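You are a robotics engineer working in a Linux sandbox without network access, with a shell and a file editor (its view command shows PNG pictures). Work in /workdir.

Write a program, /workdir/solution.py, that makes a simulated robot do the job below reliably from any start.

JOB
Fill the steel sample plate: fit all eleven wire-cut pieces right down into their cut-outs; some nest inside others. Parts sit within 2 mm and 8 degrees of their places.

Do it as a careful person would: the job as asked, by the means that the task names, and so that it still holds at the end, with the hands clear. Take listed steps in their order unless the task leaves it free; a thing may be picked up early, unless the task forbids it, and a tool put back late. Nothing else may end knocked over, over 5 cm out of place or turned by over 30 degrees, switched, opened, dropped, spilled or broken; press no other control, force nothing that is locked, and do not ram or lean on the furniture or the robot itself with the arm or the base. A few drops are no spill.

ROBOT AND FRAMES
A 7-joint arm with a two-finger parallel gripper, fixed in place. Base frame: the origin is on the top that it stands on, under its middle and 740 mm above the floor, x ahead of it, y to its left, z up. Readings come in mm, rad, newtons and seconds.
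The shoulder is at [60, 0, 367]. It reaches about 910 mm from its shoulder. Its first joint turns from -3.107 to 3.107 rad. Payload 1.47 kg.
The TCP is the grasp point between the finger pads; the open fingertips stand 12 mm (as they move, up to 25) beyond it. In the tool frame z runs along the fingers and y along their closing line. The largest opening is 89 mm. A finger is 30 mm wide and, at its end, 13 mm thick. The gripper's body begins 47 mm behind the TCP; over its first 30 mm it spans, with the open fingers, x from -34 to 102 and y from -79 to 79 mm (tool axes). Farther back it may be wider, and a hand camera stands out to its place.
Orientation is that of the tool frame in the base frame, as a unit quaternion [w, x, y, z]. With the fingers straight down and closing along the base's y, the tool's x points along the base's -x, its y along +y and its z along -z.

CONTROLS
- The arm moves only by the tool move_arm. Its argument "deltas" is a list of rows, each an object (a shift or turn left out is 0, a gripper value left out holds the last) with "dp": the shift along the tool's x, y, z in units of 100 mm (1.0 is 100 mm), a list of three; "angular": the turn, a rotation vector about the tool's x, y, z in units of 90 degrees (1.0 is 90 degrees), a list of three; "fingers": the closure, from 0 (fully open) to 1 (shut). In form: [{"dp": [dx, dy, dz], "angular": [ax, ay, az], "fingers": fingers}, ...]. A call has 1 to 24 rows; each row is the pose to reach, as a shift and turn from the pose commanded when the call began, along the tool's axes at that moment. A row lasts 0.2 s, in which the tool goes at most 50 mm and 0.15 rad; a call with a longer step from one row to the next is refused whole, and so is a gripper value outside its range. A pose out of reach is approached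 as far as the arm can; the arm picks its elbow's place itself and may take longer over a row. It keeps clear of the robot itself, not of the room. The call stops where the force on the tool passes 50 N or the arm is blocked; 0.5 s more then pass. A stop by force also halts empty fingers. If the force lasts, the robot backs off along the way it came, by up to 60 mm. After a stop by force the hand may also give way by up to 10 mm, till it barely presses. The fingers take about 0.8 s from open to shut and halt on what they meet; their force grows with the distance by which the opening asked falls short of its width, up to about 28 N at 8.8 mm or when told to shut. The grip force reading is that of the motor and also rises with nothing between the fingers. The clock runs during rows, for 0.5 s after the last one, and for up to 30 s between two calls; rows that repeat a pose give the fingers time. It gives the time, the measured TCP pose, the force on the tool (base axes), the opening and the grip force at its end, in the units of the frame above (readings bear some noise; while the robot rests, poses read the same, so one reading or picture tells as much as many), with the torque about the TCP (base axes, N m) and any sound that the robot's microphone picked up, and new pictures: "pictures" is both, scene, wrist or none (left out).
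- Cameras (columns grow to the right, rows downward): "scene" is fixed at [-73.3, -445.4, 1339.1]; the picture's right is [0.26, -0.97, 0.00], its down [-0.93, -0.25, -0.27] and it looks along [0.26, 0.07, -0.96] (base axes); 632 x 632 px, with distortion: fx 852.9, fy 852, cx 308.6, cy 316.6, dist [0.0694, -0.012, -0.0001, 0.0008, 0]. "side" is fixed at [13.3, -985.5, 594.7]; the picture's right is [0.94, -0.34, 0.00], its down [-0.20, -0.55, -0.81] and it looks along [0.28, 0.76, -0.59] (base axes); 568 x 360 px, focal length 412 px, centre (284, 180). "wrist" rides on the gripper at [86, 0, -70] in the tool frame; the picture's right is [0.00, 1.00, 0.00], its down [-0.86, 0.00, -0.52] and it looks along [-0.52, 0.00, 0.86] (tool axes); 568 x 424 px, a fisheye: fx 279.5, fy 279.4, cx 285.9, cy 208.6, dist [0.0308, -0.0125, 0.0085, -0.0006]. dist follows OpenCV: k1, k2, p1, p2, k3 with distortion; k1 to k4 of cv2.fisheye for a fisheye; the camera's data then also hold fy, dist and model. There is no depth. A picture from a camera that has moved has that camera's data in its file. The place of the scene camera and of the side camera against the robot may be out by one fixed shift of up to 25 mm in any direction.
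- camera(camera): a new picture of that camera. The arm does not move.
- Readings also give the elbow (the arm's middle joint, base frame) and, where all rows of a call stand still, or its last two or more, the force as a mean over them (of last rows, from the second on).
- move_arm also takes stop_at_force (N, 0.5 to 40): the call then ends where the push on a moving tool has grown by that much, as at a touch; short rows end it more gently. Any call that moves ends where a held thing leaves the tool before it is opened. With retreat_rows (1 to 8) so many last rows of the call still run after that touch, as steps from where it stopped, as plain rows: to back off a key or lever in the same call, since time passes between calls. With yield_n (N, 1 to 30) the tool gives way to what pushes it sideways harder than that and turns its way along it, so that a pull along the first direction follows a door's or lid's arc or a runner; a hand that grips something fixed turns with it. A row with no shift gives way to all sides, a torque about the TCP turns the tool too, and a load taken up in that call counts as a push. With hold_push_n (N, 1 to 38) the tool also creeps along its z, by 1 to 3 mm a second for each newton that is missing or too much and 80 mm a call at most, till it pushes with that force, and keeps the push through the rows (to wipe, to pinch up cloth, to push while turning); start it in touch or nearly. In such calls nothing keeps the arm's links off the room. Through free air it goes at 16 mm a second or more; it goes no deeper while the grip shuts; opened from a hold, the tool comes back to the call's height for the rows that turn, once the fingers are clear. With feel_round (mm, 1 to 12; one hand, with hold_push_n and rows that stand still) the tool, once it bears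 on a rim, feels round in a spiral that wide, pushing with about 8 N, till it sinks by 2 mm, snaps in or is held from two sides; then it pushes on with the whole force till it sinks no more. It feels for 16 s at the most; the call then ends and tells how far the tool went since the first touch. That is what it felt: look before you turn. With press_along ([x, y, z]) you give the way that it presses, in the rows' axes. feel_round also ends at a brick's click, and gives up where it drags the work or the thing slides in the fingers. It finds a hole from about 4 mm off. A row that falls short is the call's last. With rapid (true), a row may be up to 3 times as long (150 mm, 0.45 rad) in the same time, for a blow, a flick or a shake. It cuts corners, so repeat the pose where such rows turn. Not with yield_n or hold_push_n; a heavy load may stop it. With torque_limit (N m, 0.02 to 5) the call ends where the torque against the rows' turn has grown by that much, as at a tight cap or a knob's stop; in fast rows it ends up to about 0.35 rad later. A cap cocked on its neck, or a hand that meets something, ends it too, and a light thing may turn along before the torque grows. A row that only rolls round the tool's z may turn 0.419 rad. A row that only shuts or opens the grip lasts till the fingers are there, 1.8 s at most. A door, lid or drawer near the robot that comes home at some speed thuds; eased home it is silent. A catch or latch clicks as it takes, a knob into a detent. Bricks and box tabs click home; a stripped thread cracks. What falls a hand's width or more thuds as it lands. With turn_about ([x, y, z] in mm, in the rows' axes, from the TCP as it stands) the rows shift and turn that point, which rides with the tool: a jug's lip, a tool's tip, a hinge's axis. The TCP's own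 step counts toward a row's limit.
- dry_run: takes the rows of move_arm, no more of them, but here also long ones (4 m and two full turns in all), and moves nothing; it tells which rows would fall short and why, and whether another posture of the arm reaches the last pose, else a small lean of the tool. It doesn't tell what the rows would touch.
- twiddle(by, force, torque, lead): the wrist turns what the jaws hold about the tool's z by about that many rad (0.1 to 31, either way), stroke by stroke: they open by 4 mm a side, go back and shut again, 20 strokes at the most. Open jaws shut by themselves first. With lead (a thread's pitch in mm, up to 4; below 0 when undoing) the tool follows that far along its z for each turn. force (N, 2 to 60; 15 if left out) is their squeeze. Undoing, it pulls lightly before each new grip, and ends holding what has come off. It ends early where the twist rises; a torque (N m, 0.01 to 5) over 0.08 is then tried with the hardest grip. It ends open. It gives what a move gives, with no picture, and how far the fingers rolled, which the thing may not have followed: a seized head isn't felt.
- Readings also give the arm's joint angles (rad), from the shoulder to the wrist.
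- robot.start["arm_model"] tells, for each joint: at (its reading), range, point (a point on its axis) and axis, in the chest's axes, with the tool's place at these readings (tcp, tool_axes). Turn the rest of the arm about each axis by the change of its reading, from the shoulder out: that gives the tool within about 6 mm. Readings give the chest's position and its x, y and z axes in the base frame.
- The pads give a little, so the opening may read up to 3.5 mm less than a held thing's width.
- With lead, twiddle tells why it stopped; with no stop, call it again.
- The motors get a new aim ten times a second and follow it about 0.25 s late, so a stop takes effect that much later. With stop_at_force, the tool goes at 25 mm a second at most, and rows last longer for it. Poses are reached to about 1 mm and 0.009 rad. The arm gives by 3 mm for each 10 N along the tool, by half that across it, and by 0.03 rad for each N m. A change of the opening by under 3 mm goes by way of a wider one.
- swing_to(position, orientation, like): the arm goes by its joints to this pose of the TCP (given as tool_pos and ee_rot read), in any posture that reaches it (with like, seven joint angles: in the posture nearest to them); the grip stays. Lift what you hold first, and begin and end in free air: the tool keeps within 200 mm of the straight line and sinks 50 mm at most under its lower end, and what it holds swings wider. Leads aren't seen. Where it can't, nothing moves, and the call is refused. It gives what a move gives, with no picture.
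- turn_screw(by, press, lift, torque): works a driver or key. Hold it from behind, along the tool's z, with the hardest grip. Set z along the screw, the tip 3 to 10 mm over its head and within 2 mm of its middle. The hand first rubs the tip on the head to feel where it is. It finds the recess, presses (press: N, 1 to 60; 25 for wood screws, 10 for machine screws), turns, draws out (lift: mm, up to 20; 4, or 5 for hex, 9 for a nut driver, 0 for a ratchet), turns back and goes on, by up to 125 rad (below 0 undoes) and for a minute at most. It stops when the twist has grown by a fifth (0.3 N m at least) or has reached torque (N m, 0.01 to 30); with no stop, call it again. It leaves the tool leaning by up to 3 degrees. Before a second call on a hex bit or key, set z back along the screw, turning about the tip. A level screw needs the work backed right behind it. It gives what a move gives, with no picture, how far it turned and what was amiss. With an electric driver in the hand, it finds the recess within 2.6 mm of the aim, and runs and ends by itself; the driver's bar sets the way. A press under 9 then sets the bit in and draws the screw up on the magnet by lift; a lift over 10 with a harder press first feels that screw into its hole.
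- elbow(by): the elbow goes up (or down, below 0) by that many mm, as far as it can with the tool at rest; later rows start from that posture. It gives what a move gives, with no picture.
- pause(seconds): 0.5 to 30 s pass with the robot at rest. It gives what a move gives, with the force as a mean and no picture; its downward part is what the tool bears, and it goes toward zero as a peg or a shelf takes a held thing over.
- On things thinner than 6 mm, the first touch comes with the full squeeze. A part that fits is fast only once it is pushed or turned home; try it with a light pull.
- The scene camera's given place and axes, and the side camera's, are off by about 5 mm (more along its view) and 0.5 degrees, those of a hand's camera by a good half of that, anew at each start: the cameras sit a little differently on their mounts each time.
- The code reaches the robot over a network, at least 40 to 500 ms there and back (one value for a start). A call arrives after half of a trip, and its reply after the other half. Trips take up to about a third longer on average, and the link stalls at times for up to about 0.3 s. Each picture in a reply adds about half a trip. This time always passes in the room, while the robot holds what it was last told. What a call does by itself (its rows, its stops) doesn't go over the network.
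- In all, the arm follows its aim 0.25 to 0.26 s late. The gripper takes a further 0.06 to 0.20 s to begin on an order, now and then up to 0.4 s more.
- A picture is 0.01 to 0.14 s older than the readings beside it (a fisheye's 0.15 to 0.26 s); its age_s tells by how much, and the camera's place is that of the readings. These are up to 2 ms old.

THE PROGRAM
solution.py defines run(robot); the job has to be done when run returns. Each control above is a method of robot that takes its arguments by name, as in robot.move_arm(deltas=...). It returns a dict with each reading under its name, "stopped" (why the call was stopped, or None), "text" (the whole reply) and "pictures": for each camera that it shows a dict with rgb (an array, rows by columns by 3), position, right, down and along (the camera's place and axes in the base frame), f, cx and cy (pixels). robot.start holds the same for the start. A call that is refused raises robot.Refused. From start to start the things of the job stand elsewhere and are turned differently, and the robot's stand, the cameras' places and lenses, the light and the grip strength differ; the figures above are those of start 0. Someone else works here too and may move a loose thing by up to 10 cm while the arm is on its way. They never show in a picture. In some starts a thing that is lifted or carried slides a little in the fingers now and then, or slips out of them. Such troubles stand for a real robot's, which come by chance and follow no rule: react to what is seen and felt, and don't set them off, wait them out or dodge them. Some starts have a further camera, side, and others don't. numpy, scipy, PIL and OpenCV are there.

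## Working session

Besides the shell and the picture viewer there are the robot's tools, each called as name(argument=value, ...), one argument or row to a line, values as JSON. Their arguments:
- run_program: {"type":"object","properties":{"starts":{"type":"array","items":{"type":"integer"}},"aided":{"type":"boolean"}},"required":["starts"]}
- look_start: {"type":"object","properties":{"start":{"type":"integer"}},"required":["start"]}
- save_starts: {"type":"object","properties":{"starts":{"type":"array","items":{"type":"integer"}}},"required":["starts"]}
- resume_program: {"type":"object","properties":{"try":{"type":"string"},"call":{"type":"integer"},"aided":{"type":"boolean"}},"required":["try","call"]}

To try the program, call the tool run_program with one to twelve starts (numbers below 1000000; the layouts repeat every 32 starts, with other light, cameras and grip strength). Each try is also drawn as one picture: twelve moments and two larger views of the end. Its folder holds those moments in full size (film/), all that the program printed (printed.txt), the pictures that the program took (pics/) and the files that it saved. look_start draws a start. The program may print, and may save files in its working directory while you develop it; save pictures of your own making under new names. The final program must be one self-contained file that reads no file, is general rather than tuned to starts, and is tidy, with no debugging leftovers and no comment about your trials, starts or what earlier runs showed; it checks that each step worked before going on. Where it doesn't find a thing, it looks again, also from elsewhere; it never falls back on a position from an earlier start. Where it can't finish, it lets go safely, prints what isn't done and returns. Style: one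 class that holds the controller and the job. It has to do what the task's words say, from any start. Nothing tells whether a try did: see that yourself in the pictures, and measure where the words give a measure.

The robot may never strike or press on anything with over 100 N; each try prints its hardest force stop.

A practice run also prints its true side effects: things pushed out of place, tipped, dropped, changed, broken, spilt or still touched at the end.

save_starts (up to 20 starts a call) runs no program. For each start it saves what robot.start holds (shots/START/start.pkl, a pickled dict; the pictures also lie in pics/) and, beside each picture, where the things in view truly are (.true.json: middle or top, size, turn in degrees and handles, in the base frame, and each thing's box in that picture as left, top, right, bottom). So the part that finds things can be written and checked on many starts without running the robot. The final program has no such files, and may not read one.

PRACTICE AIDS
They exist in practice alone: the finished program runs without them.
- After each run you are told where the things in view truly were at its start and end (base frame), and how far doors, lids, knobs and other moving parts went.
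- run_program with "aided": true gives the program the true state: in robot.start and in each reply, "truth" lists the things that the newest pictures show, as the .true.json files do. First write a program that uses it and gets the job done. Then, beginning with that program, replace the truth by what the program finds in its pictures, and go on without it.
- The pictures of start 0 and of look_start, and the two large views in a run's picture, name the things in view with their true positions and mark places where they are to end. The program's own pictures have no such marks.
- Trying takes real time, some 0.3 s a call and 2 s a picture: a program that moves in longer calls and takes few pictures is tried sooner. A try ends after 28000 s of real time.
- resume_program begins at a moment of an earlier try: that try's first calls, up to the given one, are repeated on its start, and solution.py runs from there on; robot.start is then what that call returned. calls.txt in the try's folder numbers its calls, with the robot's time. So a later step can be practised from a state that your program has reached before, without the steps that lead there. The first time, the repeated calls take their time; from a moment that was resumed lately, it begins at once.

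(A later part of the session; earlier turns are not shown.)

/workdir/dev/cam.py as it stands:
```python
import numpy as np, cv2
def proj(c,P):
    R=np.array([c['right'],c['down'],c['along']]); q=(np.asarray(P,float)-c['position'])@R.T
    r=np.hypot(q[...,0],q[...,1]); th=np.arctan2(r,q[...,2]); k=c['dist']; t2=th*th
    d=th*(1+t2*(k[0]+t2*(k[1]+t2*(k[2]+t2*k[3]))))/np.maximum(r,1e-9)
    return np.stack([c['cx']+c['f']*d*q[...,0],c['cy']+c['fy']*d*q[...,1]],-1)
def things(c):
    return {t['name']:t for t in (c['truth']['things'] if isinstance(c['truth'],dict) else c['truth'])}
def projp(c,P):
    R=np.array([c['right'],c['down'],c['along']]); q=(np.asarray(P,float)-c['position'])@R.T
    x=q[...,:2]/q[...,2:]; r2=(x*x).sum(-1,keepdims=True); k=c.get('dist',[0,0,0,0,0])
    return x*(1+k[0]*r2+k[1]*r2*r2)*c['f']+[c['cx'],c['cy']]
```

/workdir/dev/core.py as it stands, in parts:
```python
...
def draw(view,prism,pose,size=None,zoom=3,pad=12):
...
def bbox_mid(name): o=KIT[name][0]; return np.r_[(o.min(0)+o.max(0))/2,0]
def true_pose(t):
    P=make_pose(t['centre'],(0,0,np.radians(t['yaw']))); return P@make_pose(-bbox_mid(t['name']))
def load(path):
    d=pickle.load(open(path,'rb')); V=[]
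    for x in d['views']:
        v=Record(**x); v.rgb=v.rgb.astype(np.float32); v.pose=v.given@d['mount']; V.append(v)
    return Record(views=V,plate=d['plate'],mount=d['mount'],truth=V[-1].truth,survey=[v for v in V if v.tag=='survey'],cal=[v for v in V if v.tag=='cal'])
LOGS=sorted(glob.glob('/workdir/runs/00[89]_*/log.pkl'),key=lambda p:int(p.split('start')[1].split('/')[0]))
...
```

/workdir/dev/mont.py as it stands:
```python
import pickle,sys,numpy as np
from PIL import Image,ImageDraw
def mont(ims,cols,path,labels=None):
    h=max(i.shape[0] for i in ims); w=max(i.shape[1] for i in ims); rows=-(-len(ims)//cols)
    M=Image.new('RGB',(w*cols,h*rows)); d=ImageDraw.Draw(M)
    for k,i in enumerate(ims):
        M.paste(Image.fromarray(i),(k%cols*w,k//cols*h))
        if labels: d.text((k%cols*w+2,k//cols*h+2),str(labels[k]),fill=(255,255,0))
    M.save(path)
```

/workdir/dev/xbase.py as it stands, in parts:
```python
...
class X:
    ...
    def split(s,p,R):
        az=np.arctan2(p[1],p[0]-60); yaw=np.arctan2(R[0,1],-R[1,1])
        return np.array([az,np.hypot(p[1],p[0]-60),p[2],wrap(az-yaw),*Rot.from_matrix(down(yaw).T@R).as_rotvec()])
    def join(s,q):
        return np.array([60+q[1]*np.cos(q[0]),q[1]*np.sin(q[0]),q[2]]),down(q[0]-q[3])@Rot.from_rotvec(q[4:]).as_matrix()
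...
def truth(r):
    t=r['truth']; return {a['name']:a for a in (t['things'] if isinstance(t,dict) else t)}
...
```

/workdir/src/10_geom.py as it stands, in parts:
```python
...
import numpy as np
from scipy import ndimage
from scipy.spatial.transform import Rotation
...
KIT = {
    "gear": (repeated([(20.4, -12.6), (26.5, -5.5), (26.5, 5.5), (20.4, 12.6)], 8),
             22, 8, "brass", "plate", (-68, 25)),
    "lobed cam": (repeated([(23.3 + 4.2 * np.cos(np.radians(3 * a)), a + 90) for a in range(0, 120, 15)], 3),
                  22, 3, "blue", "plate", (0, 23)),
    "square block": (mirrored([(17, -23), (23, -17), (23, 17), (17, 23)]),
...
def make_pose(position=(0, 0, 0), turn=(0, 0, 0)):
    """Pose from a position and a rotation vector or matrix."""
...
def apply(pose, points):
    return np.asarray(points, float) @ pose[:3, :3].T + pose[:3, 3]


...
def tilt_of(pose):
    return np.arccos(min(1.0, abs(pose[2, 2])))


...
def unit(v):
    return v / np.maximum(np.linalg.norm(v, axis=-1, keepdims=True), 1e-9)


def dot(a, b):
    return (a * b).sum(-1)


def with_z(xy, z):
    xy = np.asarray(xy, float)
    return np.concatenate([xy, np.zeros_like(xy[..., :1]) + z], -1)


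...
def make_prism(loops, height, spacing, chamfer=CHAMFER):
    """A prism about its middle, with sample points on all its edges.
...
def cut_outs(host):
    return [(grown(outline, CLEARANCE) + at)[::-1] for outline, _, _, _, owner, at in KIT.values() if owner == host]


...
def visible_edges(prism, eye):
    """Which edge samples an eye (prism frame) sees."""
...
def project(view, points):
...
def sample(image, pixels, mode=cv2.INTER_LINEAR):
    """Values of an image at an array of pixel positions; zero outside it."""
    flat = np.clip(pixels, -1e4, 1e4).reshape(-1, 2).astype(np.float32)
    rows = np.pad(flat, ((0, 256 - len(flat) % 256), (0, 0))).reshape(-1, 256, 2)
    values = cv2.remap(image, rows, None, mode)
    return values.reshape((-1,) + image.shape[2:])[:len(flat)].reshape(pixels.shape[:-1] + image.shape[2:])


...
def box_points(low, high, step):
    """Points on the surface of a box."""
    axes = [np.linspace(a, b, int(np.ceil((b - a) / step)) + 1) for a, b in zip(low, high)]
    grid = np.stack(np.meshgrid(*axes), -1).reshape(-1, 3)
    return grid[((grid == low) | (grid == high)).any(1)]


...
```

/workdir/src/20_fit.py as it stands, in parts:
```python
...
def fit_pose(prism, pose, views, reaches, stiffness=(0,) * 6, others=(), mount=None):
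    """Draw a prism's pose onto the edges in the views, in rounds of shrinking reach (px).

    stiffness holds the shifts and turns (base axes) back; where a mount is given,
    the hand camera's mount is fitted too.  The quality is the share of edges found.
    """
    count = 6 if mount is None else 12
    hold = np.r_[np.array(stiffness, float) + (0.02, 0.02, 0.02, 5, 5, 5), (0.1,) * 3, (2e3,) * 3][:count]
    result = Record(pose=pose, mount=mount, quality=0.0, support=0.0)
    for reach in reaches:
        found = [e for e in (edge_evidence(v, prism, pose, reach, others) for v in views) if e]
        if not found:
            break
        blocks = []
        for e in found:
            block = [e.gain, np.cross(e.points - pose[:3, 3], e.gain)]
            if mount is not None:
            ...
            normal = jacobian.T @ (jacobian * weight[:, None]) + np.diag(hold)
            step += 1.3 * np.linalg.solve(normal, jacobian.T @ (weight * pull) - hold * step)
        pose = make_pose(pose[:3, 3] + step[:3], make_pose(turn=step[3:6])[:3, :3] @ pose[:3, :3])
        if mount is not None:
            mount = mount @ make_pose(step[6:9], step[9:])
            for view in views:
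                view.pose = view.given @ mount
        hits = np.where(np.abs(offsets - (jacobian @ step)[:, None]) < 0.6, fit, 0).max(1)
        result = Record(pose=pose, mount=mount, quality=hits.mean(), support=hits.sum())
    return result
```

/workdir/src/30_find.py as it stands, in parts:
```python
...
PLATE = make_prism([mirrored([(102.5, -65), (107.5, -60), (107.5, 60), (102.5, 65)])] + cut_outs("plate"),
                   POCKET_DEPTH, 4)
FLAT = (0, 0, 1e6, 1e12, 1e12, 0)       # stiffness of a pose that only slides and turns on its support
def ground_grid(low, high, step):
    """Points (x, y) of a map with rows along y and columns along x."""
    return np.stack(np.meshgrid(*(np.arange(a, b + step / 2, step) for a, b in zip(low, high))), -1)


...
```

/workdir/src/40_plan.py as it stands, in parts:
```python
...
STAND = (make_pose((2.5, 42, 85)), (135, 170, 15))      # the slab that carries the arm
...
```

```bash
cd /workdir && python3 - <<'E'
s=open('src/30_find.py').read()
s=s.rstrip()+'''


# Hues as (log red/green, log green/blue).
HUES = {"brass": (0.18, 0.67), "copper": (0.49, 0.43), "red": (1.08, 0.32), "blue": (-0.56, -0.6),
        "steel": (0.0, 0.0), "black": (0.0, -0.08)}
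DIRECTIONS = 12             # of edges in a picture


def material_map(view, material):
    """For each pixel, how far it has the material's hue and stands out from its surroundings."""
    if material not in view.maps:
        level = np.log(cv2.GaussianBlur(view.rgb, (0, 0), 0.8) + 5)
        hue = level[..., :2] - level[..., 1:]
        likeness = np.exp(-0.5 * ((hue - HUES[material]) ** 2).sum(2) / 0.16 ** 2)
        if material in ("steel", "black"):
            small = cv2.medianBlur(np.uint8(view.rgb[::2, ::2]), 41)
            contrast = level - np.log(np.float32(cv2.resize(small, level.shape[1::-1])) + 5)
            lighter = contrast.mean(2)
            likeness *= np.clip(np.maximum(lighter / 0.3, (contrast[..., 0] - contrast[..., 1]) / 0.12)
                                if material == "steel" else -lighter / 0.4, 0, 1)
        view.maps[material] = np.float32(likeness * view.valid)
    return view.maps[material]


def find_spots(views, material, points, step, hidden=()):
    """Those of a grid of points round which the views agree on the material, the clearest first."""
    total, weights = 0.0, 0.3
    for view in views:
        clear = view.valid.copy()
        for corners in hidden:
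            cv2.fillConvexPoly(clear, cv2.convexHull(np.int32(project(view, corners))), 0)
        pixels, sight = project(view, points), view.pose[:3, 3] - points
        distance = np.linalg.norm(sight, axis=-1)
        weight = sample(clear, pixels, cv2.INTER_NEAREST) * (sight[..., 2] / distance) ** 3 * (250 / distance) ** 2
        total = total + weight * sample(material_map(view, material), pixels)
        weights = weights + weight
    share = total / weights
    smooth = ndimage.gaussian_filter(share, 7 / step) + ndimage.gaussian_filter(share, 14 / step)
    peaks = (smooth == ndimage.maximum_filter(smooth, int(22 / step))) & (smooth > 0.1)
    return points[peaks][np.argsort(-smooth[peaks])], np.sort(smooth[peaks])[::-1]


def best_views(views, point, count):
    """The views that show a point largest and most from above."""
    def merit(view):
        around = project(view, point + 12 * np.r_[np.eye(3), -np.eye(3)])
        sight = view.pose[:3, 3] - point
        return sample(view.valid, around, cv2.INTER_NEAREST).mean() ** 2 * sight[2] / (sight @ sight)
    ranked = sorted(((merit(view), k) for k, view in enumerate(views)), reverse=True)[:count]
    return [views[k] for value, k in ranked if value > 0.3 * ranked[0][0]]


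def edge_patch(view, middle, half):
    """Strength of edges of each direction in the square of pixels round the middle."""
    pixels = middle + ground_grid((-half, -half), (half, half), 1)
    level = np.log(cv2.GaussianBlur(sample(view.rgb, pixels), (0, 0), 0.7) + 25)
    dy, dx = np.gradient(level, axis=(0, 1))
    energy = dot(dx, dx) + dot(dy, dy) + 1e-9
    strength = energy / (energy + 0.05 ** 2) * ndimage.minimum_filter(sample(view.valid, pixels, cv2.INTER_NEAREST), 5)
    layers = []
    for angle in np.arange(DIRECTIONS) * np.pi / DIRECTIONS:
        across = dx * np.cos(angle) + dy * np.sin(angle)
        layers.append(cv2.GaussianBlur(np.float32(strength * (dot(across, across) / energy) ** 6), (0, 0), 1.3))
    layers = np.array(layers)
    return layers - 0.8 * layers.mean(0)


@lru_cache(maxsize=None)
def prism_of(name, spacing=2.5):
    outline, height = KIT[name][:2]
    return make_prism([outline] + cut_outs(name), height, spacing)


@lru_cache(maxsize=None)
def coarse_model(name):
    """A sparse prism, directions all round it, and the edge samples that each direction sees."""
    prism = prism_of(name, 5.0)
    k = np.arange(300) + 0.5
    z, angle = 1 - k / 150, k * np.pi * (3 - np.sqrt(5))
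    directions = np.c_[np.sqrt(1 - z * z) * np.cos(angle), np.sqrt(1 - z * z) * np.sin(angle), z]
    return prism, directions, np.array([visible_edges(prism, 200 * direction) for direction in directions])


@lru_cache(maxsize=None)
def orientations(name, upright):
    """Rotation matrices that cover a piece's upright poses, or all its others."""
    prism, fold = prism_of(name), KIT[name][2]
    step = 3.2 / prism.radius if upright else 4.2 / prism.radius
    spins = np.linspace(0, 2 * np.pi / fold, int(np.ceil(2 * np.pi / fold / step)), endpoint=False)
    tilts = [0.0] if upright else np.linspace(0, np.pi / 2, int(np.pi / 2 / step) + 2)[1:]
    angles = []
    for tilt in tilts:
        span = np.pi if tilt > 1.57 else 2 * np.pi
        for heading in np.linspace(0, span, int(span * np.sin(tilt) / step) + 1, endpoint=False):
            angles += [(heading, tilt, spin) for spin in spins]
    return Rotation.from_euler("ZYZ", angles).as_matrix()


def guess_poses(name, spot, views, floors, upright, count):
    """The few poses near a spot, resting at one of the floors' heights, whose edges match the views best."""
    prism, directions, seen = coarse_model(name)
    turns = orientations(name, upright)
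    lifts = (turns[:, 2] @ prism.corners.T).max(1) if upright else -(turns[:, 2] @ prism.corners.T).min(1)
    middles = with_z(np.tile(spot[:2], (len(turns), 1)), lifts[:, None] + floors[0])
    shifts = np.concatenate([with_z(ground_grid((-9, -9), (9, 9), 2.25).reshape(-1, 2), floor - floors[0])
                             for floor in floors])
    scores = np.zeros((len(turns), len(shifts)), np.float32)
    for view in views:
        base = middles.mean(0)
        middle = np.round(project(view, base))
        moves = np.int32(np.round(project(view, base + shifts) - project(view, base)))
        margin = np.abs(moves).max()
        inner = int(1.15 * view.focal[0] * (prism.radius + 8) / np.linalg.norm(view.pose[:3, 3] - base))
        size = 2 * (inner + margin) + 1
        patch = edge_patch(view, middle, inner + margin).ravel() - 0.1
        sights = np.einsum("nij,ni->nj", turns, unit(view.pose[:3, 3] - middles))
        which, samples = np.nonzero(seen[np.argmax(sights @ directions.T, 1)])
        points = middles[which] + np.einsum("nij,nj->ni", turns[which], (prism.first + prism.second)[samples] / 2)
        pixels = project(view, points)
        along = project(view, points + np.einsum("nij,nj->ni", turns[which], prism.along[samples])) - pixels
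        layer = np.int32(np.round(np.arctan2(along[:, 0], -along[:, 1]) * DIRECTIONS / np.pi)) % DIRECTIONS
        column, row = (np.clip(np.int32(np.round(pixels - middle)), -inner, inner) + inner + margin).T
        index = (layer * size + row) * size + column
        weight = np.float32(np.linalg.norm(along, axis=1) * sample(view.valid, pixels, cv2.INTER_NEAREST))
        votes = sparse.csr_matrix((weight, (which, index)), (len(turns), len(patch)))
        used = np.unique(index)
        scores += votes[:, used] @ patch[used[:, None] + moves[:, 1] * size + moves[:, 0]]
    best, poses = scores.max(1), []
    for k in np.argsort(-best)[:60 * count]:
        pose = make_pose(middles[k] + shifts[scores[k].argmax()], turns[k])
        if len(poses) < count and all(pose_gap(name, pose, other) > 5 for other in poses):
            poses.append(pose)
    return poses


def pose_gap(name, first, second):
    """How far a piece's corners lie, on average, from the nearest of its corners in another pose."""
    corners = prism_of(name).corners
    return np.linalg.norm(apply(first, corners)[:, None] - apply(second, corners), axis=2).min(1).mean()


'''
open('src/30_find.py','w').write(s)
g=open('src/10_geom.py').read()
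g=g.replace("from scipy import ndimage","from scipy import ndimage, sparse")
open('src/10_geom.py','w').write(g)
f=open('src/20_fit.py').read()
f=f.replace("quality=hits.mean(), support=hits.sum())","quality=hits.mean(), support=hits.sum() - 0.4 * len(hits))").replace("quality=0.0, support=0.0)","quality=0.0, support=-np.inf)")
open('src/20_fit.py','w').write(f)
E
cat > dev/t4.py <<'E'
from core import *
ims=[]
for f in LOGS:
    D=load(f); B=D.plate@make_pose((0,55,0)); V=D.cal[:1]+D.survey
    pts=apply(B,with_z(ground_grid((-380,-230),(380,230),2),0))
    t=time.time(); out=[]
    hid=[apply(D.plate,np.r_[PLATE.corners,PLATE.corners-(0,0,6)]*(1.02,1.03,1)),apply(STAND[0],box_points(-np.array(STAND[1]),np.array(STAND[1]),60))]
    for m in HUES:
        sp,sc=find_spots(V,m,pts,2,hid if m in('steel','black') else ())
        names=[n for n in KIT if KIT[n][3]==m]; s=''
        for n in names:
            d=np.linalg.norm(sp[:,:2]-true_pose(D.truth[n])[:2,3],axis=1); k=d.argmin()
            s+=' %s#%d %.0f(%.2f)'%(n.split()[-1][:4],k,d[k],sc[k])
        out.append(s+' n=%d'%len(sp))
    print(f.split('/')[-2][9:],'%.1fs'%(time.time()-t),'|'.join(out))
E
python3 dev/t4.py
```

```text
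4 3.2s  gear#1 16(0.84) disc#0 3(0.93) hexa#2 2(0.53) n=4| star#0 3(1.07) pin#0 287(1.07) n=1| bloc#3 14(0.89) n=4| cam#0 11(0.93) n=1| root#1 5(1.07) slee#0 1(1.21) cros#5 1(0.68) n=45| piec#0 6(1.01) n=33
6 3.2s  gear#1 14(0.87) disc#0 3(0.94) hexa#2 6(0.46) n=4| star#0 2(1.03) pin#1 1(0.36) n=2| bloc#2 14(0.88) n=3| cam#0 12(1.04) n=1| root#0 2(1.02) slee#3 6(0.73) cros#1 8(0.86) n=50| piec#0 4(1.02) n=38
7 3.5s  gear#1 15(0.86) disc#0 2(0.95) hexa#2 2(0.71) n=3| star#0 1(1.04) pin#1 4(0.43) n=2| bloc#1 16(0.97) n=2| cam#1 14(1.00) n=3| root#0 6(0.98) slee#6 21(0.64) cros#1 6(0.85) n=52| piec#0 10(0.99) n=39
10 2.7s  gear#2 14(0.77) disc#0 1(0.84) hexa#1 0(0.83) n=3| star#0 4(0.94) pin#1 2(0.36) n=2| bloc#2 13(0.94) n=4| cam#1 14(0.96) n=3| root#2 3(0.73) slee#4 2(0.66) cros#0 7(0.81) n=37| piec#0 4(0.85) n=35
11 3.5s  gear#1 15(0.79) disc#0 2(0.95) hexa#2 5(0.68) n=3| star#0 2(1.00) pin#1 3(0.70) n=2| bloc#2 14(0.95) n=4| cam#0 13(0.96) n=3| root#0 2(1.06) slee#4 6(0.72) cros#2 4(0.85) n=46| piec#0 4(1.05) n=39
13 3.7s  gear#1 12(0.85) disc#3 3(0.84) hexa#4 4(0.65) n=5| star#0 3(0.87) pin#2 22(0.11) n=3| bloc#1 15(0.87) n=4| cam#2 13(0.97) n=3| root#0 4(0.97) slee#1 3(0.86) cros#4 4(0.65) n=44| piec#0 9(0.82) n=45
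15 3.6s  gear#0 14(0.87) disc#1 3(0.86) hexa#2 1(0.68) n=3| star#0 1(0.98) pin#1 3(0.34) n=2| bloc#0 14(0.97) n=3| cam#0 12(1.01) n=2| root#0 3(1.13) slee#3 3(0.72) cros#1 2(0.98) n=57| piec#0 9(0.99) n=40
16 3.5s  gear#0 13(0.88) disc#1 6(0.81) hexa#2 3(0.80) n=4| star#0 1(1.02) pin#1 4(0.44) n=2| bloc#0 13(0.98) n=3| cam#0 12(1.01) n=1| root#0 2(1.07) slee#3 4(0.82) cros#2 7(0.82) n=42| piec#0 9(0.92) n=35
20 3.6s  gear#1 12(0.89) disc#0 1(0.94) hexa#2 0(0.73) n=4| star#0 1(0.94) pin#1 3(0.16) n=2| bloc#2 14(0.89) n=4| cam#0 14(1.02) n=3| root#2 1(0.82) slee#0 2(0.92) cros#3 11(0.78) n=48| piec#0 6(1.19) n=37
21 2.7s  gear#1 13(0.84) disc#0 2(0.94) hexa#2 1(0.79) n=3| star#0 1(0.98) pin#1 13(0.23) n=3| bloc#0 13(1.00) n=3| cam#0 12(0.93) n=3| root#0 5(1.09) slee#4 5(0.70) cros#2 1(0.87) n=47| piec#0 4(1.22) n=36
22 3.0s  gear#0 12(0.86) disc#2 3(0.67) hexa#3 5(0.63) n=4| star#0 4(0.90) pin#1 11(0.27) n=2| bloc#0 13(0.89) n=3| cam#0 12(1.02) n=1| root#1 6(1.02) slee#2 3(0.81) cros#0 2(1.20) n=42| piec#0 4(0.99) n=27
24 2.8s  gear#0 14(0.98) disc#2 7(0.84) hexa#3 3(0.75) n=5| star#0 1(1.01) pin#1 5(0.51) n=2| bloc#0 14(0.95) n=2| cam#0 13(1.01) n=3| root#0 2(1.11) slee#1 1(0.90) cros#3 6(0.88) n=53| piec#0 2(1.14) n=37
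27 3.4s  gear#0 14(0.88) disc#2 3(0.48) hexa#1 5(0.69) n=3| star#0 3(0.50) pin#1 5(0.36) n=2| bloc#0 15(0.90) n=1| cam#0 16(1.02) n=1| root#1 3(1.05) slee#3 4(0.86) cros#0 3(1.16) n=53| piec#0 8(1.23) n=41
28 3.5s  gear#1 15(0.69) disc#0 6(0.72) hexa#3 3(0.63) n=6| star#0 1(0.74) pin#1 4(0.36) n=2| bloc#1 12(0.95) n=4| cam#1 14(0.92) n=3| root#0 2(1.05) slee#2 5(0.78) cros#1 3(0.87) n=38| piec#0 6(0.77) n=37
31 3.4s  gear#1 15(0.72) disc#2 7(0.72) hexa#0 2(0.74) n=4| star#0 1(0.98) pin#1 15(0.15) n=3| bloc#1 13(0.83) n=3| cam#0 9(0.86) n=3| root#0 4(0.98) slee#1 3(0.72) cros#2 5(0.68) n=38| piec#0 5(0.68) n=32
32 3.0s  gear#2 16(0.72) disc#0 3(0.93) hexa#3 2(0.66) n=4| star#0 1(0.94) pin#1 3(0.36) n=2| bloc#0 14(0.90) n=1| cam#0 14(0.97) n=3| root#4 2(0.72) slee#1 2(0.80) cros#2 3(0.77) n=55| piec#0 5(1.21) n=42
```

```bash
cd /workdir && python3 - <<'E'
s=open('src/30_find.py').read()
a=s.index('def find_spots'); b=s.index('def best_views')
s=s[:a]+'''def find_spots(name, views, grid, floor, hidden=()):
    """Places on a grid round which the views agree on a piece's material, the clearest first."""
    outline, height, _, material = KIT[name][:4]
    points = np.stack([with_z(grid, floor + z) for z in (4, height - 12, height - 2)])
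    total, weights = 0.0, 0.3
    for view in views:
        clear = view.valid.copy()
        for corners in hidden:
            cv2.fillConvexPoly(clear, cv2.convexHull(np.int32(project(view, corners))), 0)
        pixels, sight = project(view, points), view.pose[:3, 3] - points
        distance = np.linalg.norm(sight, axis=-1)
        weight = sample(clear, pixels, cv2.INTER_NEAREST) * (sight[..., 2] / distance) ** 3 * (250 / distance) ** 2
        total = total + weight * sample(material_map(view, material), pixels)
        weights = weights + weight
    step = np.linalg.norm(grid[0, 1] - grid[0, 0])
    reach = np.linalg.norm(outline, axis=1).mean() / step
    disc = np.clip(reach + 1 - np.linalg.norm(ground_grid((-12, -12), (12, 12), 1), axis=2), 0, 1)
    share = np.max([cv2.filter2D(layer, -1, disc / disc.sum()) for layer in total / weights], 0)
    share = ndimage.gaussian_filter(share, 1.0)
    peaks = (share == ndimage.maximum_filter(share, int(25 / step))) & (share > 0.1)
    return with_z(grid[peaks][np.argsort(-share[peaks])], floor + 10), np.sort(share[peaks])[::-1]


'''+s[b:]
s=s.replace('"brass": (0.18, 0.67), "copper": (0.49, 0.43)','"brass": (0.13, 0.64), "copper": (0.42, 0.39)')
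open('src/30_find.py','w').write(s)
E
cat > dev/t4.py <<'E'
from core import *
ims=[]
for f in LOGS:
    D=load(f); B=D.plate@make_pose((0,55,0)); V=D.cal[:1]+D.survey
    pts=apply(B,with_z(ground_grid((-380,-230),(380,230),3),0))[...,:2]
    t=time.time(); out=[]
    hid=[apply(D.plate,np.r_[PLATE.corners,PLATE.corners-(0,0,6)]*(1.02,1.03,1)),apply(STAND[0],box_points(-np.array(STAND[1]),np.array(STAND[1]),60))]
    s=''
    for n in KIT:
        sp,sc=find_spots(n,V,pts,10,hid if KIT[n][3] in('steel','black') else ())
        d=np.linalg.norm(sp[:,:2]-true_pose(D.truth[n])[:2,3],axis=1); k=d.argmin()
        s+=' %s#%d/%d %.0f(%.2f)'%(n.split()[-1][:3],k,len(sp),d[k],sc[k])
    print(f.split('/')[-2][9:],'%.1fs'%(time.time()-t),s)
E
python3 dev/t4.py
```

```text
4 6.4s  gea#0/3 1(0.47) cam#0/1 1(0.44) blo#0/1 1(0.45) sta#0/1 2(0.60) pie#0/20 4(0.56) roo#1/25 4(0.66) dis#0/3 3(0.51) sle#0/24 2(0.66) hex#2/3 2(0.44) cro#2/30 2(0.65) pin#1/2 2(0.15)
6 5.4s  gea#0/3 2(0.45) cam#0/1 1(0.52) blo#0/1 2(0.44) sta#0/2 3(0.53) pie#0/20 4(0.58) roo#0/38 2(0.64) dis#0/4 3(0.50) sle#0/34 1(0.64) hex#3/4 3(0.32) cro#2/39 3(0.61) pin#1/2 1(0.45)
7 5.8s  gea#0/3 2(0.48) cam#0/1 3(0.55) blo#0/1 1(0.45) sta#0/2 2(0.61) pie#0/19 6(0.55) roo#0/29 6(0.58) dis#0/3 2(0.54) sle#3/29 4(0.50) hex#1/3 1(0.52) cro#0/32 2(0.66) pin#1/2 1(0.52)
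10 6.9s  gea#0/3 1(0.46) cam#0/1 2(0.54) blo#0/1 2(0.46) sta#0/2 3(0.56) pie#0/16 2(0.45) roo#4/24 1(0.42) dis#0/3 2(0.53) sle#0/23 2(0.54) hex#1/4 3(0.58) cro#1/28 1(0.60) pin#1/2 2(0.47)
11 5.7s  gea#0/3 2(0.45) cam#0/1 1(0.50) blo#0/1 2(0.47) sta#0/2 2(0.56) pie#0/21 2(0.58) roo#0/36 2(0.65) dis#0/4 2(0.49) sle#0/36 1(0.64) hex#1/4 2(0.50) cro#2/40 1(0.59) pin#1/2 3(0.58)
13 4.7s  gea#0/3 0(0.50) cam#0/1 2(0.55) blo#0/1 3(0.40) sta#0/2 1(0.54) pie#0/24 6(0.45) roo#0/25 3(0.63) dis#0/3 5(0.54) sle#1/28 2(0.54) hex#2/3 4(0.52) cro#2/32 3(0.58) pin#1/4 2(0.42)
15 4.4s  gea#0/3 2(0.47) cam#0/1 2(0.49) blo#0/1 1(0.45) sta#0/2 1(0.56) pie#0/22 7(0.57) roo#0/33 4(0.70) dis#0/3 4(0.48) sle#1/30 1(0.63) hex#2/3 1(0.46) cro#2/37 2(0.63) pin#1/3 1(0.49)
16 4.8s  gea#0/3 2(0.47) cam#0/1 1(0.51) blo#0/1 1(0.45) sta#0/2 1(0.53) pie#0/21 9(0.52) roo#0/25 1(0.67) dis#1/3 4(0.46) sle#1/28 2(0.61) hex#1/3 1(0.51) cro#2/31 1(0.64) pin#1/2 2(0.44)
20 5.1s  gea#0/3 1(0.43) cam#0/1 1(0.55) blo#0/2 1(0.45) sta#0/2 3(0.58) pie#0/23 5(0.66) roo#2/36 2(0.47) dis#0/3 1(0.49) sle#0/36 1(0.57) hex#2/3 0(0.49) cro#3/41 9(0.49) pin#1/2 1(0.32)
21 5.7s  gea#0/3 1(0.43) cam#0/1 3(0.49) blo#0/1 2(0.47) sta#0/2 3(0.48) pie#0/23 3(0.68) roo#0/27 6(0.68) dis#0/3 2(0.54) sle#1/28 1(0.62) hex#1/3 1(0.56) cro#2/29 2(0.64) pin#1/3 2(0.40)
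22 5.3s  gea#0/3 1(0.49) cam#0/1 3(0.52) blo#0/1 2(0.41) sta#0/2 1(0.54) pie#0/12 5(0.53) roo#1/20 5(0.60) dis#1/3 3(0.46) sle#1/24 1(0.56) hex#2/3 2(0.48) cro#0/28 2(0.74) pin#1/2 1(0.44)
24 5.0s  gea#0/3 1(0.48) cam#0/1 2(0.55) blo#0/1 3(0.44) sta#0/2 2(0.52) pie#0/19 2(0.64) roo#0/30 2(0.69) dis#1/3 6(0.43) sle#1/28 1(0.61) hex#2/3 1(0.43) cro#3/35 1(0.58) pin#1/2 1(0.43)
27 5.0s  gea#0/3 3(0.46) cam#0/1 2(0.50) blo#0/1 1(0.40) sta#0/2 0(0.36) pie#0/20 8(0.69) roo#1/29 3(0.66) dis#2/3 4(0.34) sle#1/31 2(0.64) hex#0/3 2(0.51) cro#2/33 3(0.72) pin#0/2 3(0.46)
28 5.1s  gea#0/3 1(0.44) cam#0/1 1(0.52) blo#0/1 3(0.45) sta#0/2 1(0.56) pie#0/15 3(0.41) roo#0/25 1(0.65) dis#0/4 5(0.52) sle#1/29 0(0.59) hex#1/4 1(0.53) cro#2/33 3(0.57) pin#1/2 2(0.47)
31 4.3s  gea#0/3 1(0.47) cam#0/1 1(0.45) blo#0/1 0(0.39) sta#0/2 1(0.67) pie#0/11 3(0.37) roo#0/24 1(0.57) dis#1/3 4(0.53) sle#0/26 1(0.53) hex#1/4 1(0.60) cro#2/33 1(0.46) pin#1/3 1(0.45)
32 6.2s  gea#0/3 4(0.37) cam#0/1 1(0.53) blo#0/1 2(0.39) sta#0/2 1(0.54) pie#0/27 7(0.69) roo#4/34 1(0.40) dis#0/4 2(0.48) sle#0/37 1(0.60) hex#1/4 1(0.44) cro#2/43 2(0.61) pin#1/2 1(0.44)
```

```bash
cd /workdir && sed -i 's/, floor + 10), np.sort(share\[peaks\])\[::-1\]/, floor + 10)/' src/30_find.py && cat > dev/t5.py <<'E'
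from core import *
ims=[];lab=[]
def ident(n,spot,V,upright,count):
    vs=best_views(V,spot,4)
    G=guess_poses(n,spot,vs[:3],(0,10),upright,count)
    R=[fit_pose(prism_of(n),g,vs,(5,3,2),FLAT if upright else (0,)*6) for g in G]
    k=int(np.argmax([r.support for r in R])); R[k].k=k; R[k].vs=vs
    return R[k]
for f in LOGS[int(sys.argv[1])::2]:
    D=load(f); B=D.plate@make_pose((0,55,0)); V=D.cal[:1]+D.survey
    pts=apply(B,with_z(ground_grid((-380,-230),(380,230),3),0))[...,:2]
    hid=[apply(D.plate,np.r_[PLATE.corners,PLATE.corners-(0,0,6)]*(1.02,1.03,1)),apply(STAND[0],box_points(-np.array(STAND[1]),np.array(STAND[1]),60))]
    print(f.split('/')[-2])
    for n in KIT:
        sp=find_spots(n,V,pts,10,hid if KIT[n][3] in('steel','black') else ())[:5]
        T=true_pose(D.truth[n]); tl=D.truth[n]['tilt']
        d=np.linalg.norm(sp[:,:2]-T[:2,3],axis=1); k=d.argmin(); t=time.time()
        R=[ident(n,s,V,True,2) for s in sp]; t1=time.time()-t
        s='  %-5s t%2d up: %.2f/%3.0f e%4.1f | '%(n.split()[-1][:5],tl,R[k].quality,R[k].support,pose_gap(n,R[k].pose,T) if tl==0 else -1)+' '.join('%.2f/%.0f'%(r.quality,r.support) for i,r in enumerate(R) if i!=k and r.quality>0.42)
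        if tl>0:
            t=time.time(); r=ident(n,sp[k],V,False,6); c=apply(r.pose,bbox_mid(n))-D.truth[n]['centre']
            s+='  || gen %.2f/%.0f k%d'%(r.quality,r.support,r.k)+str(c)+' tilt %.0f %.1fs'%(np.degrees(tilt_of(r.pose)),time.time()-t)
            ims.append(draw(r.vs[0],prism_of(n),r.pose,zoom=2)); lab.append(f.split('/')[-2][9:]+n[-4:]+'%.2f'%r.quality)
        if tl>0 or R[k].quality<0.7 or pose_gap(n,R[k].pose,T)>1.5 or any(r.quality>0.55 for i,r in enumerate(R) if i!=k): print(s)
mont(ims,8,f'pics/a{sys.argv[1]}.png',lab)
E
export OMP_NUM_THREADS=1 OPENBLAS_NUM_THREADS=1; (python3 dev/t5.py 0 > /tmp/o0 2>&1 &  python3 dev/t5.py 1 > /tmp/o1 2>&1; wait); cat /tmp/o0 /tmp/o1
```

```text
009_start4
  gear  t 0 up: 0.70/236 e 1.7 | 
  cam   t16 up: 0.34/-16 e-1.0 |   || gen 0.83/101 k0[6.66 4.14 1.69] tilt 16 1.2s
  star  t28 up: 0.30/-32 e-1.0 |   || gen 0.75/128 k0[0.63 2.04 0.66] tilt 27 1.0s
  root  t 0 up: 0.69/ 97 e 0.5 | 0.42/7
  sleev t90 up: 0.21/-67 e-1.0 | 0.44/16  || gen 0.73/107 k1[ 0.93 -0.24 -0.68] tilt 90 1.0s
  cross t 0 up: 0.69/107 e 0.8 | 
008_start7
  gear  t 0 up: 0.64/143 e 1.5 | 
  star  t26 up: 0.34/-14 e-1.0 |   || gen 0.66/76 k4[ 1.01  1.86 -1.14] tilt 25 0.9s
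  piece t 0 up: 0.70/ 82 e 1.9 | 
  root  t 0 up: 0.68/ 43 e 1.5 | 0.43/7
  disc  t 0 up: 0.80/ 65 e 1.5 | 0.53/17
  sleev t 0 up: 0.62/ 49 e 1.4 | 
  cross t 0 up: 0.64/ 80 e 1.3 | 
009_start11
  cam   t15 up: 0.52/ 39 e-1.0 |   || gen 0.84/155 k3[-0.5   0.15 -0.28] tilt 14 1.7s
  cross t 0 up: 0.68/ 61 e 1.2 | 
  pin   t90 up: 0.26/-30 e-1.0 |   || gen 0.55/33 k0[-1.88 -0.48 -1.96] tilt 89 0.7s
008_start15
  gear  t 0 up: 0.68/194 e 1.5 | 
  piece t 0 up: 0.84/114 e 1.9 | 
  root  t 0 up: 0.73/ 93 e 1.6 | 0.45/14
  disc  t90 up: 0.38/ -4 e-1.0 | 0.45/7  || gen 0.84/70 k0[ 0.45 -0.62  0.4 ] tilt 89 0.9s
  cross t90 up: 0.33/ -9 e-1.0 |   || gen 0.77/44 k0[ 1.46 -0.3   0.61] tilt 89 0.3s
008_start20
  gear  t16 up: 0.32/-64 e-1.0 |   || gen 0.71/252 k4[-0.38  0.86 -0.25] tilt 16 1.2s
  root  t90 up: 0.22/-19 e-1.0 |   || gen 0.62/40 k0[-0.82  1.37  0.01] tilt 89 0.8s
  hexag t90 up: 0.36/ -7 e-1.0 |   || gen 0.78/74 k5[ 0.04  0.61 -0.45] tilt 89 0.5s
  cross t24 up: 0.37/ -9 e-1.0 |   || gen 0.72/117 k0[-0.32  1.27 -0.07] tilt 24 1.0s
009_start22
  gear  t 0 up: 0.66/189 e 1.1 | 
  cam   t15 up: 0.43/  9 e-1.0 |   || gen 0.77/131 k1[ 0.37 -6.26 -0.75] tilt 15 2.0s
  block t 0 up: 0.82/197 e 1.5 | 
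  star  t 0 up: 0.74/120 e 1.6 | 
  root  t 0 up: 0.70/ 59 e 1.2 | 0.47/26
  hexag t90 up: 0.28/-25 e-1.0 |   || gen 0.92/100 k4[-1.1  -0.31 -1.3 ] tilt 90 0.5s
  cross t90 up: 0.28/-18 e-1.0 |   || gen 0.71/51 k0[-0.47 -0.92 -0.73] tilt 90 0.4s
009_start27
  cam   t17 up: 0.37/-13 e-1.0 |   || gen 0.68/134 k1[-5.56 -4.37  0.74] tilt 17 1.7s
  disc  t 0 up: 0.81/ 56 e 1.8 | 0.43/4
  cross t90 up: 0.31/-29 e-1.0 |   || gen 0.70/96 k0[-0.78 -0.11 -0.7 ] tilt 89 0.9s
009_start31
  cam   t22 up: 0.32/-29 e-1.0 |   || gen 0.82/150 k1[2.57 5.9  2.63] tilt 22 1.7s
  star  t27 up: 0.34/-22 e-1.0 |   || gen 0.77/136 k1[-1.13  1.08  0.65] tilt 28 0.8s
  root  t 0 up: 0.70/ 70 e 0.8 | 0.51/32
  disc  t90 up: 0.45/  9 e-1.0 |   || gen 0.67/57 k0[-0.29 -0.71 -4.48] tilt 89 1.0s
  sleev t 0 up: 0.69/111 e 0.6 | 0.49/18
  hexag t90 up: 0.24/-35 e-1.0 |   || gen 0.86/98 k3[-0.25  0.63 -0.77] tilt 90 0.6s
008_start6
  gear  t 0 up: 0.69/228 e 1.1 | 
  cam   t15 up: 0.37/-12 e-1.0 |   || gen 0.77/154 k0[-0.75 -0.47  0.71] tilt 15 2.1s
  hexag t90 up: 0.23/-30 e-1.0 |   || gen 0.86/107 k0[-1.01 -0.4  -1.07] tilt 90 0.7s
  cross t 0 up: 0.69/ 82 e 1.1 | 
009_start10
  gear  t13 up: 0.40/  1 e-1.0 |   || gen 0.72/151 k0[-1.13  0.52 -0.6 ] tilt 13 1.7s
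  piece t 0 up: 0.77/109 e 1.7 | 
  root  t90 up: 0.32/-29 e-1.0 |   || gen 0.63/70 k0[-1.23 -0.25 -0.63] tilt 89 1.8s
  sleev t 0 up: 0.69/107 e 1.5 | 
  cross t 0 up: 0.69/ 87 e 1.4 | 0.43/12
009_start13
  disc  t90 up: 0.52/ 11 e-1.0 |   || gen 0.77/42 k0[ 1.19 -0.   -1.86] tilt 89 0.5s
  sleev t 0 up: 0.62/ 60 e 0.6 | 
009_start16
  cam   t16 up: 0.40/ -1 e-1.0 |   || gen 0.79/139 k3[-6.91 -1.78  1.63] tilt 15 1.2s
  root  t 0 up: 0.69/ 92 e 1.5 | 
  disc  t90 up: 0.46/  7 e-1.0 | 0.46/10  || gen 0.86/51 k1[-1.39 -1.56 -0.17] tilt 90 0.8s
  cross t 0 up: 0.61/ 69 e 1.2 | 
009_start21
  gear  t17 up: 0.31/-70 e-1.0 |   || gen 0.74/282 k4[ 0.83 -0.27 -0.62] tilt 16 1.3s
  cam   t16 up: 0.40/  1 e-1.0 |   || gen 0.81/142 k3[-5.29  1.34  2.66] tilt 15 1.6s
  root  t 0 up: 0.69/ 94 e 0.9 | 0.45/13
  disc  t90 up: 0.48/ 16 e-1.0 | 0.42/4  || gen 0.83/80 k4[-0.04 -0.39 -0.05] tilt 90 0.6s
  cross t 0 up: 0.69/ 65 e 0.9 | 
009_start24
  gear  t 0 up: 0.68/201 e 1.0 | 
  disc  t90 up: 0.52/ 25 e-1.0 | 0.48/13  || gen 0.76/62 k0[ 1.49 -0.75  0.32] tilt 89 0.8s
  cross t 0 up: 0.66/ 88 e 1.4 | 0.44/8
009_start28
  disc  t90 up: 0.37/ -4 e-1.0 | 0.52/16 0.50/15  || gen 0.81/51 k0[ 0.28  0.16 -1.36] tilt 90 0.7s
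  sleev t 0 up: 0.69/120 e 1.0 | 
  cross t 0 up: 0.63/ 72 e 1.4 | 
009_start32
  gear  t 0 up: 0.70/106 e 0.8 | 
  star  t23 up: 0.30/-36 e-1.0 |   || gen 0.71/117 k2[-0.75 -0.6  -0.3 ] tilt 22 0.9s
  root  t90 up: 0.33/-14 e-1.0 | 0.45/10  || gen 0.62/47 k0[ 0.62  0.97 -0.13] tilt 89 1.4s
  sleev t 0 up: 0.70/110 e 0.5 | 
```

```bash
cd /workdir && python3 -c "
from PIL import Image
a=Image.open('pics/a0.png');b=Image.open('pics/a1.png');c=Image.new('RGB',(a.width,a.height+b.height));c.paste(a);c.paste(b,(0,a.height));c.save('pics/a.png')"
```

```text
(no output)
```

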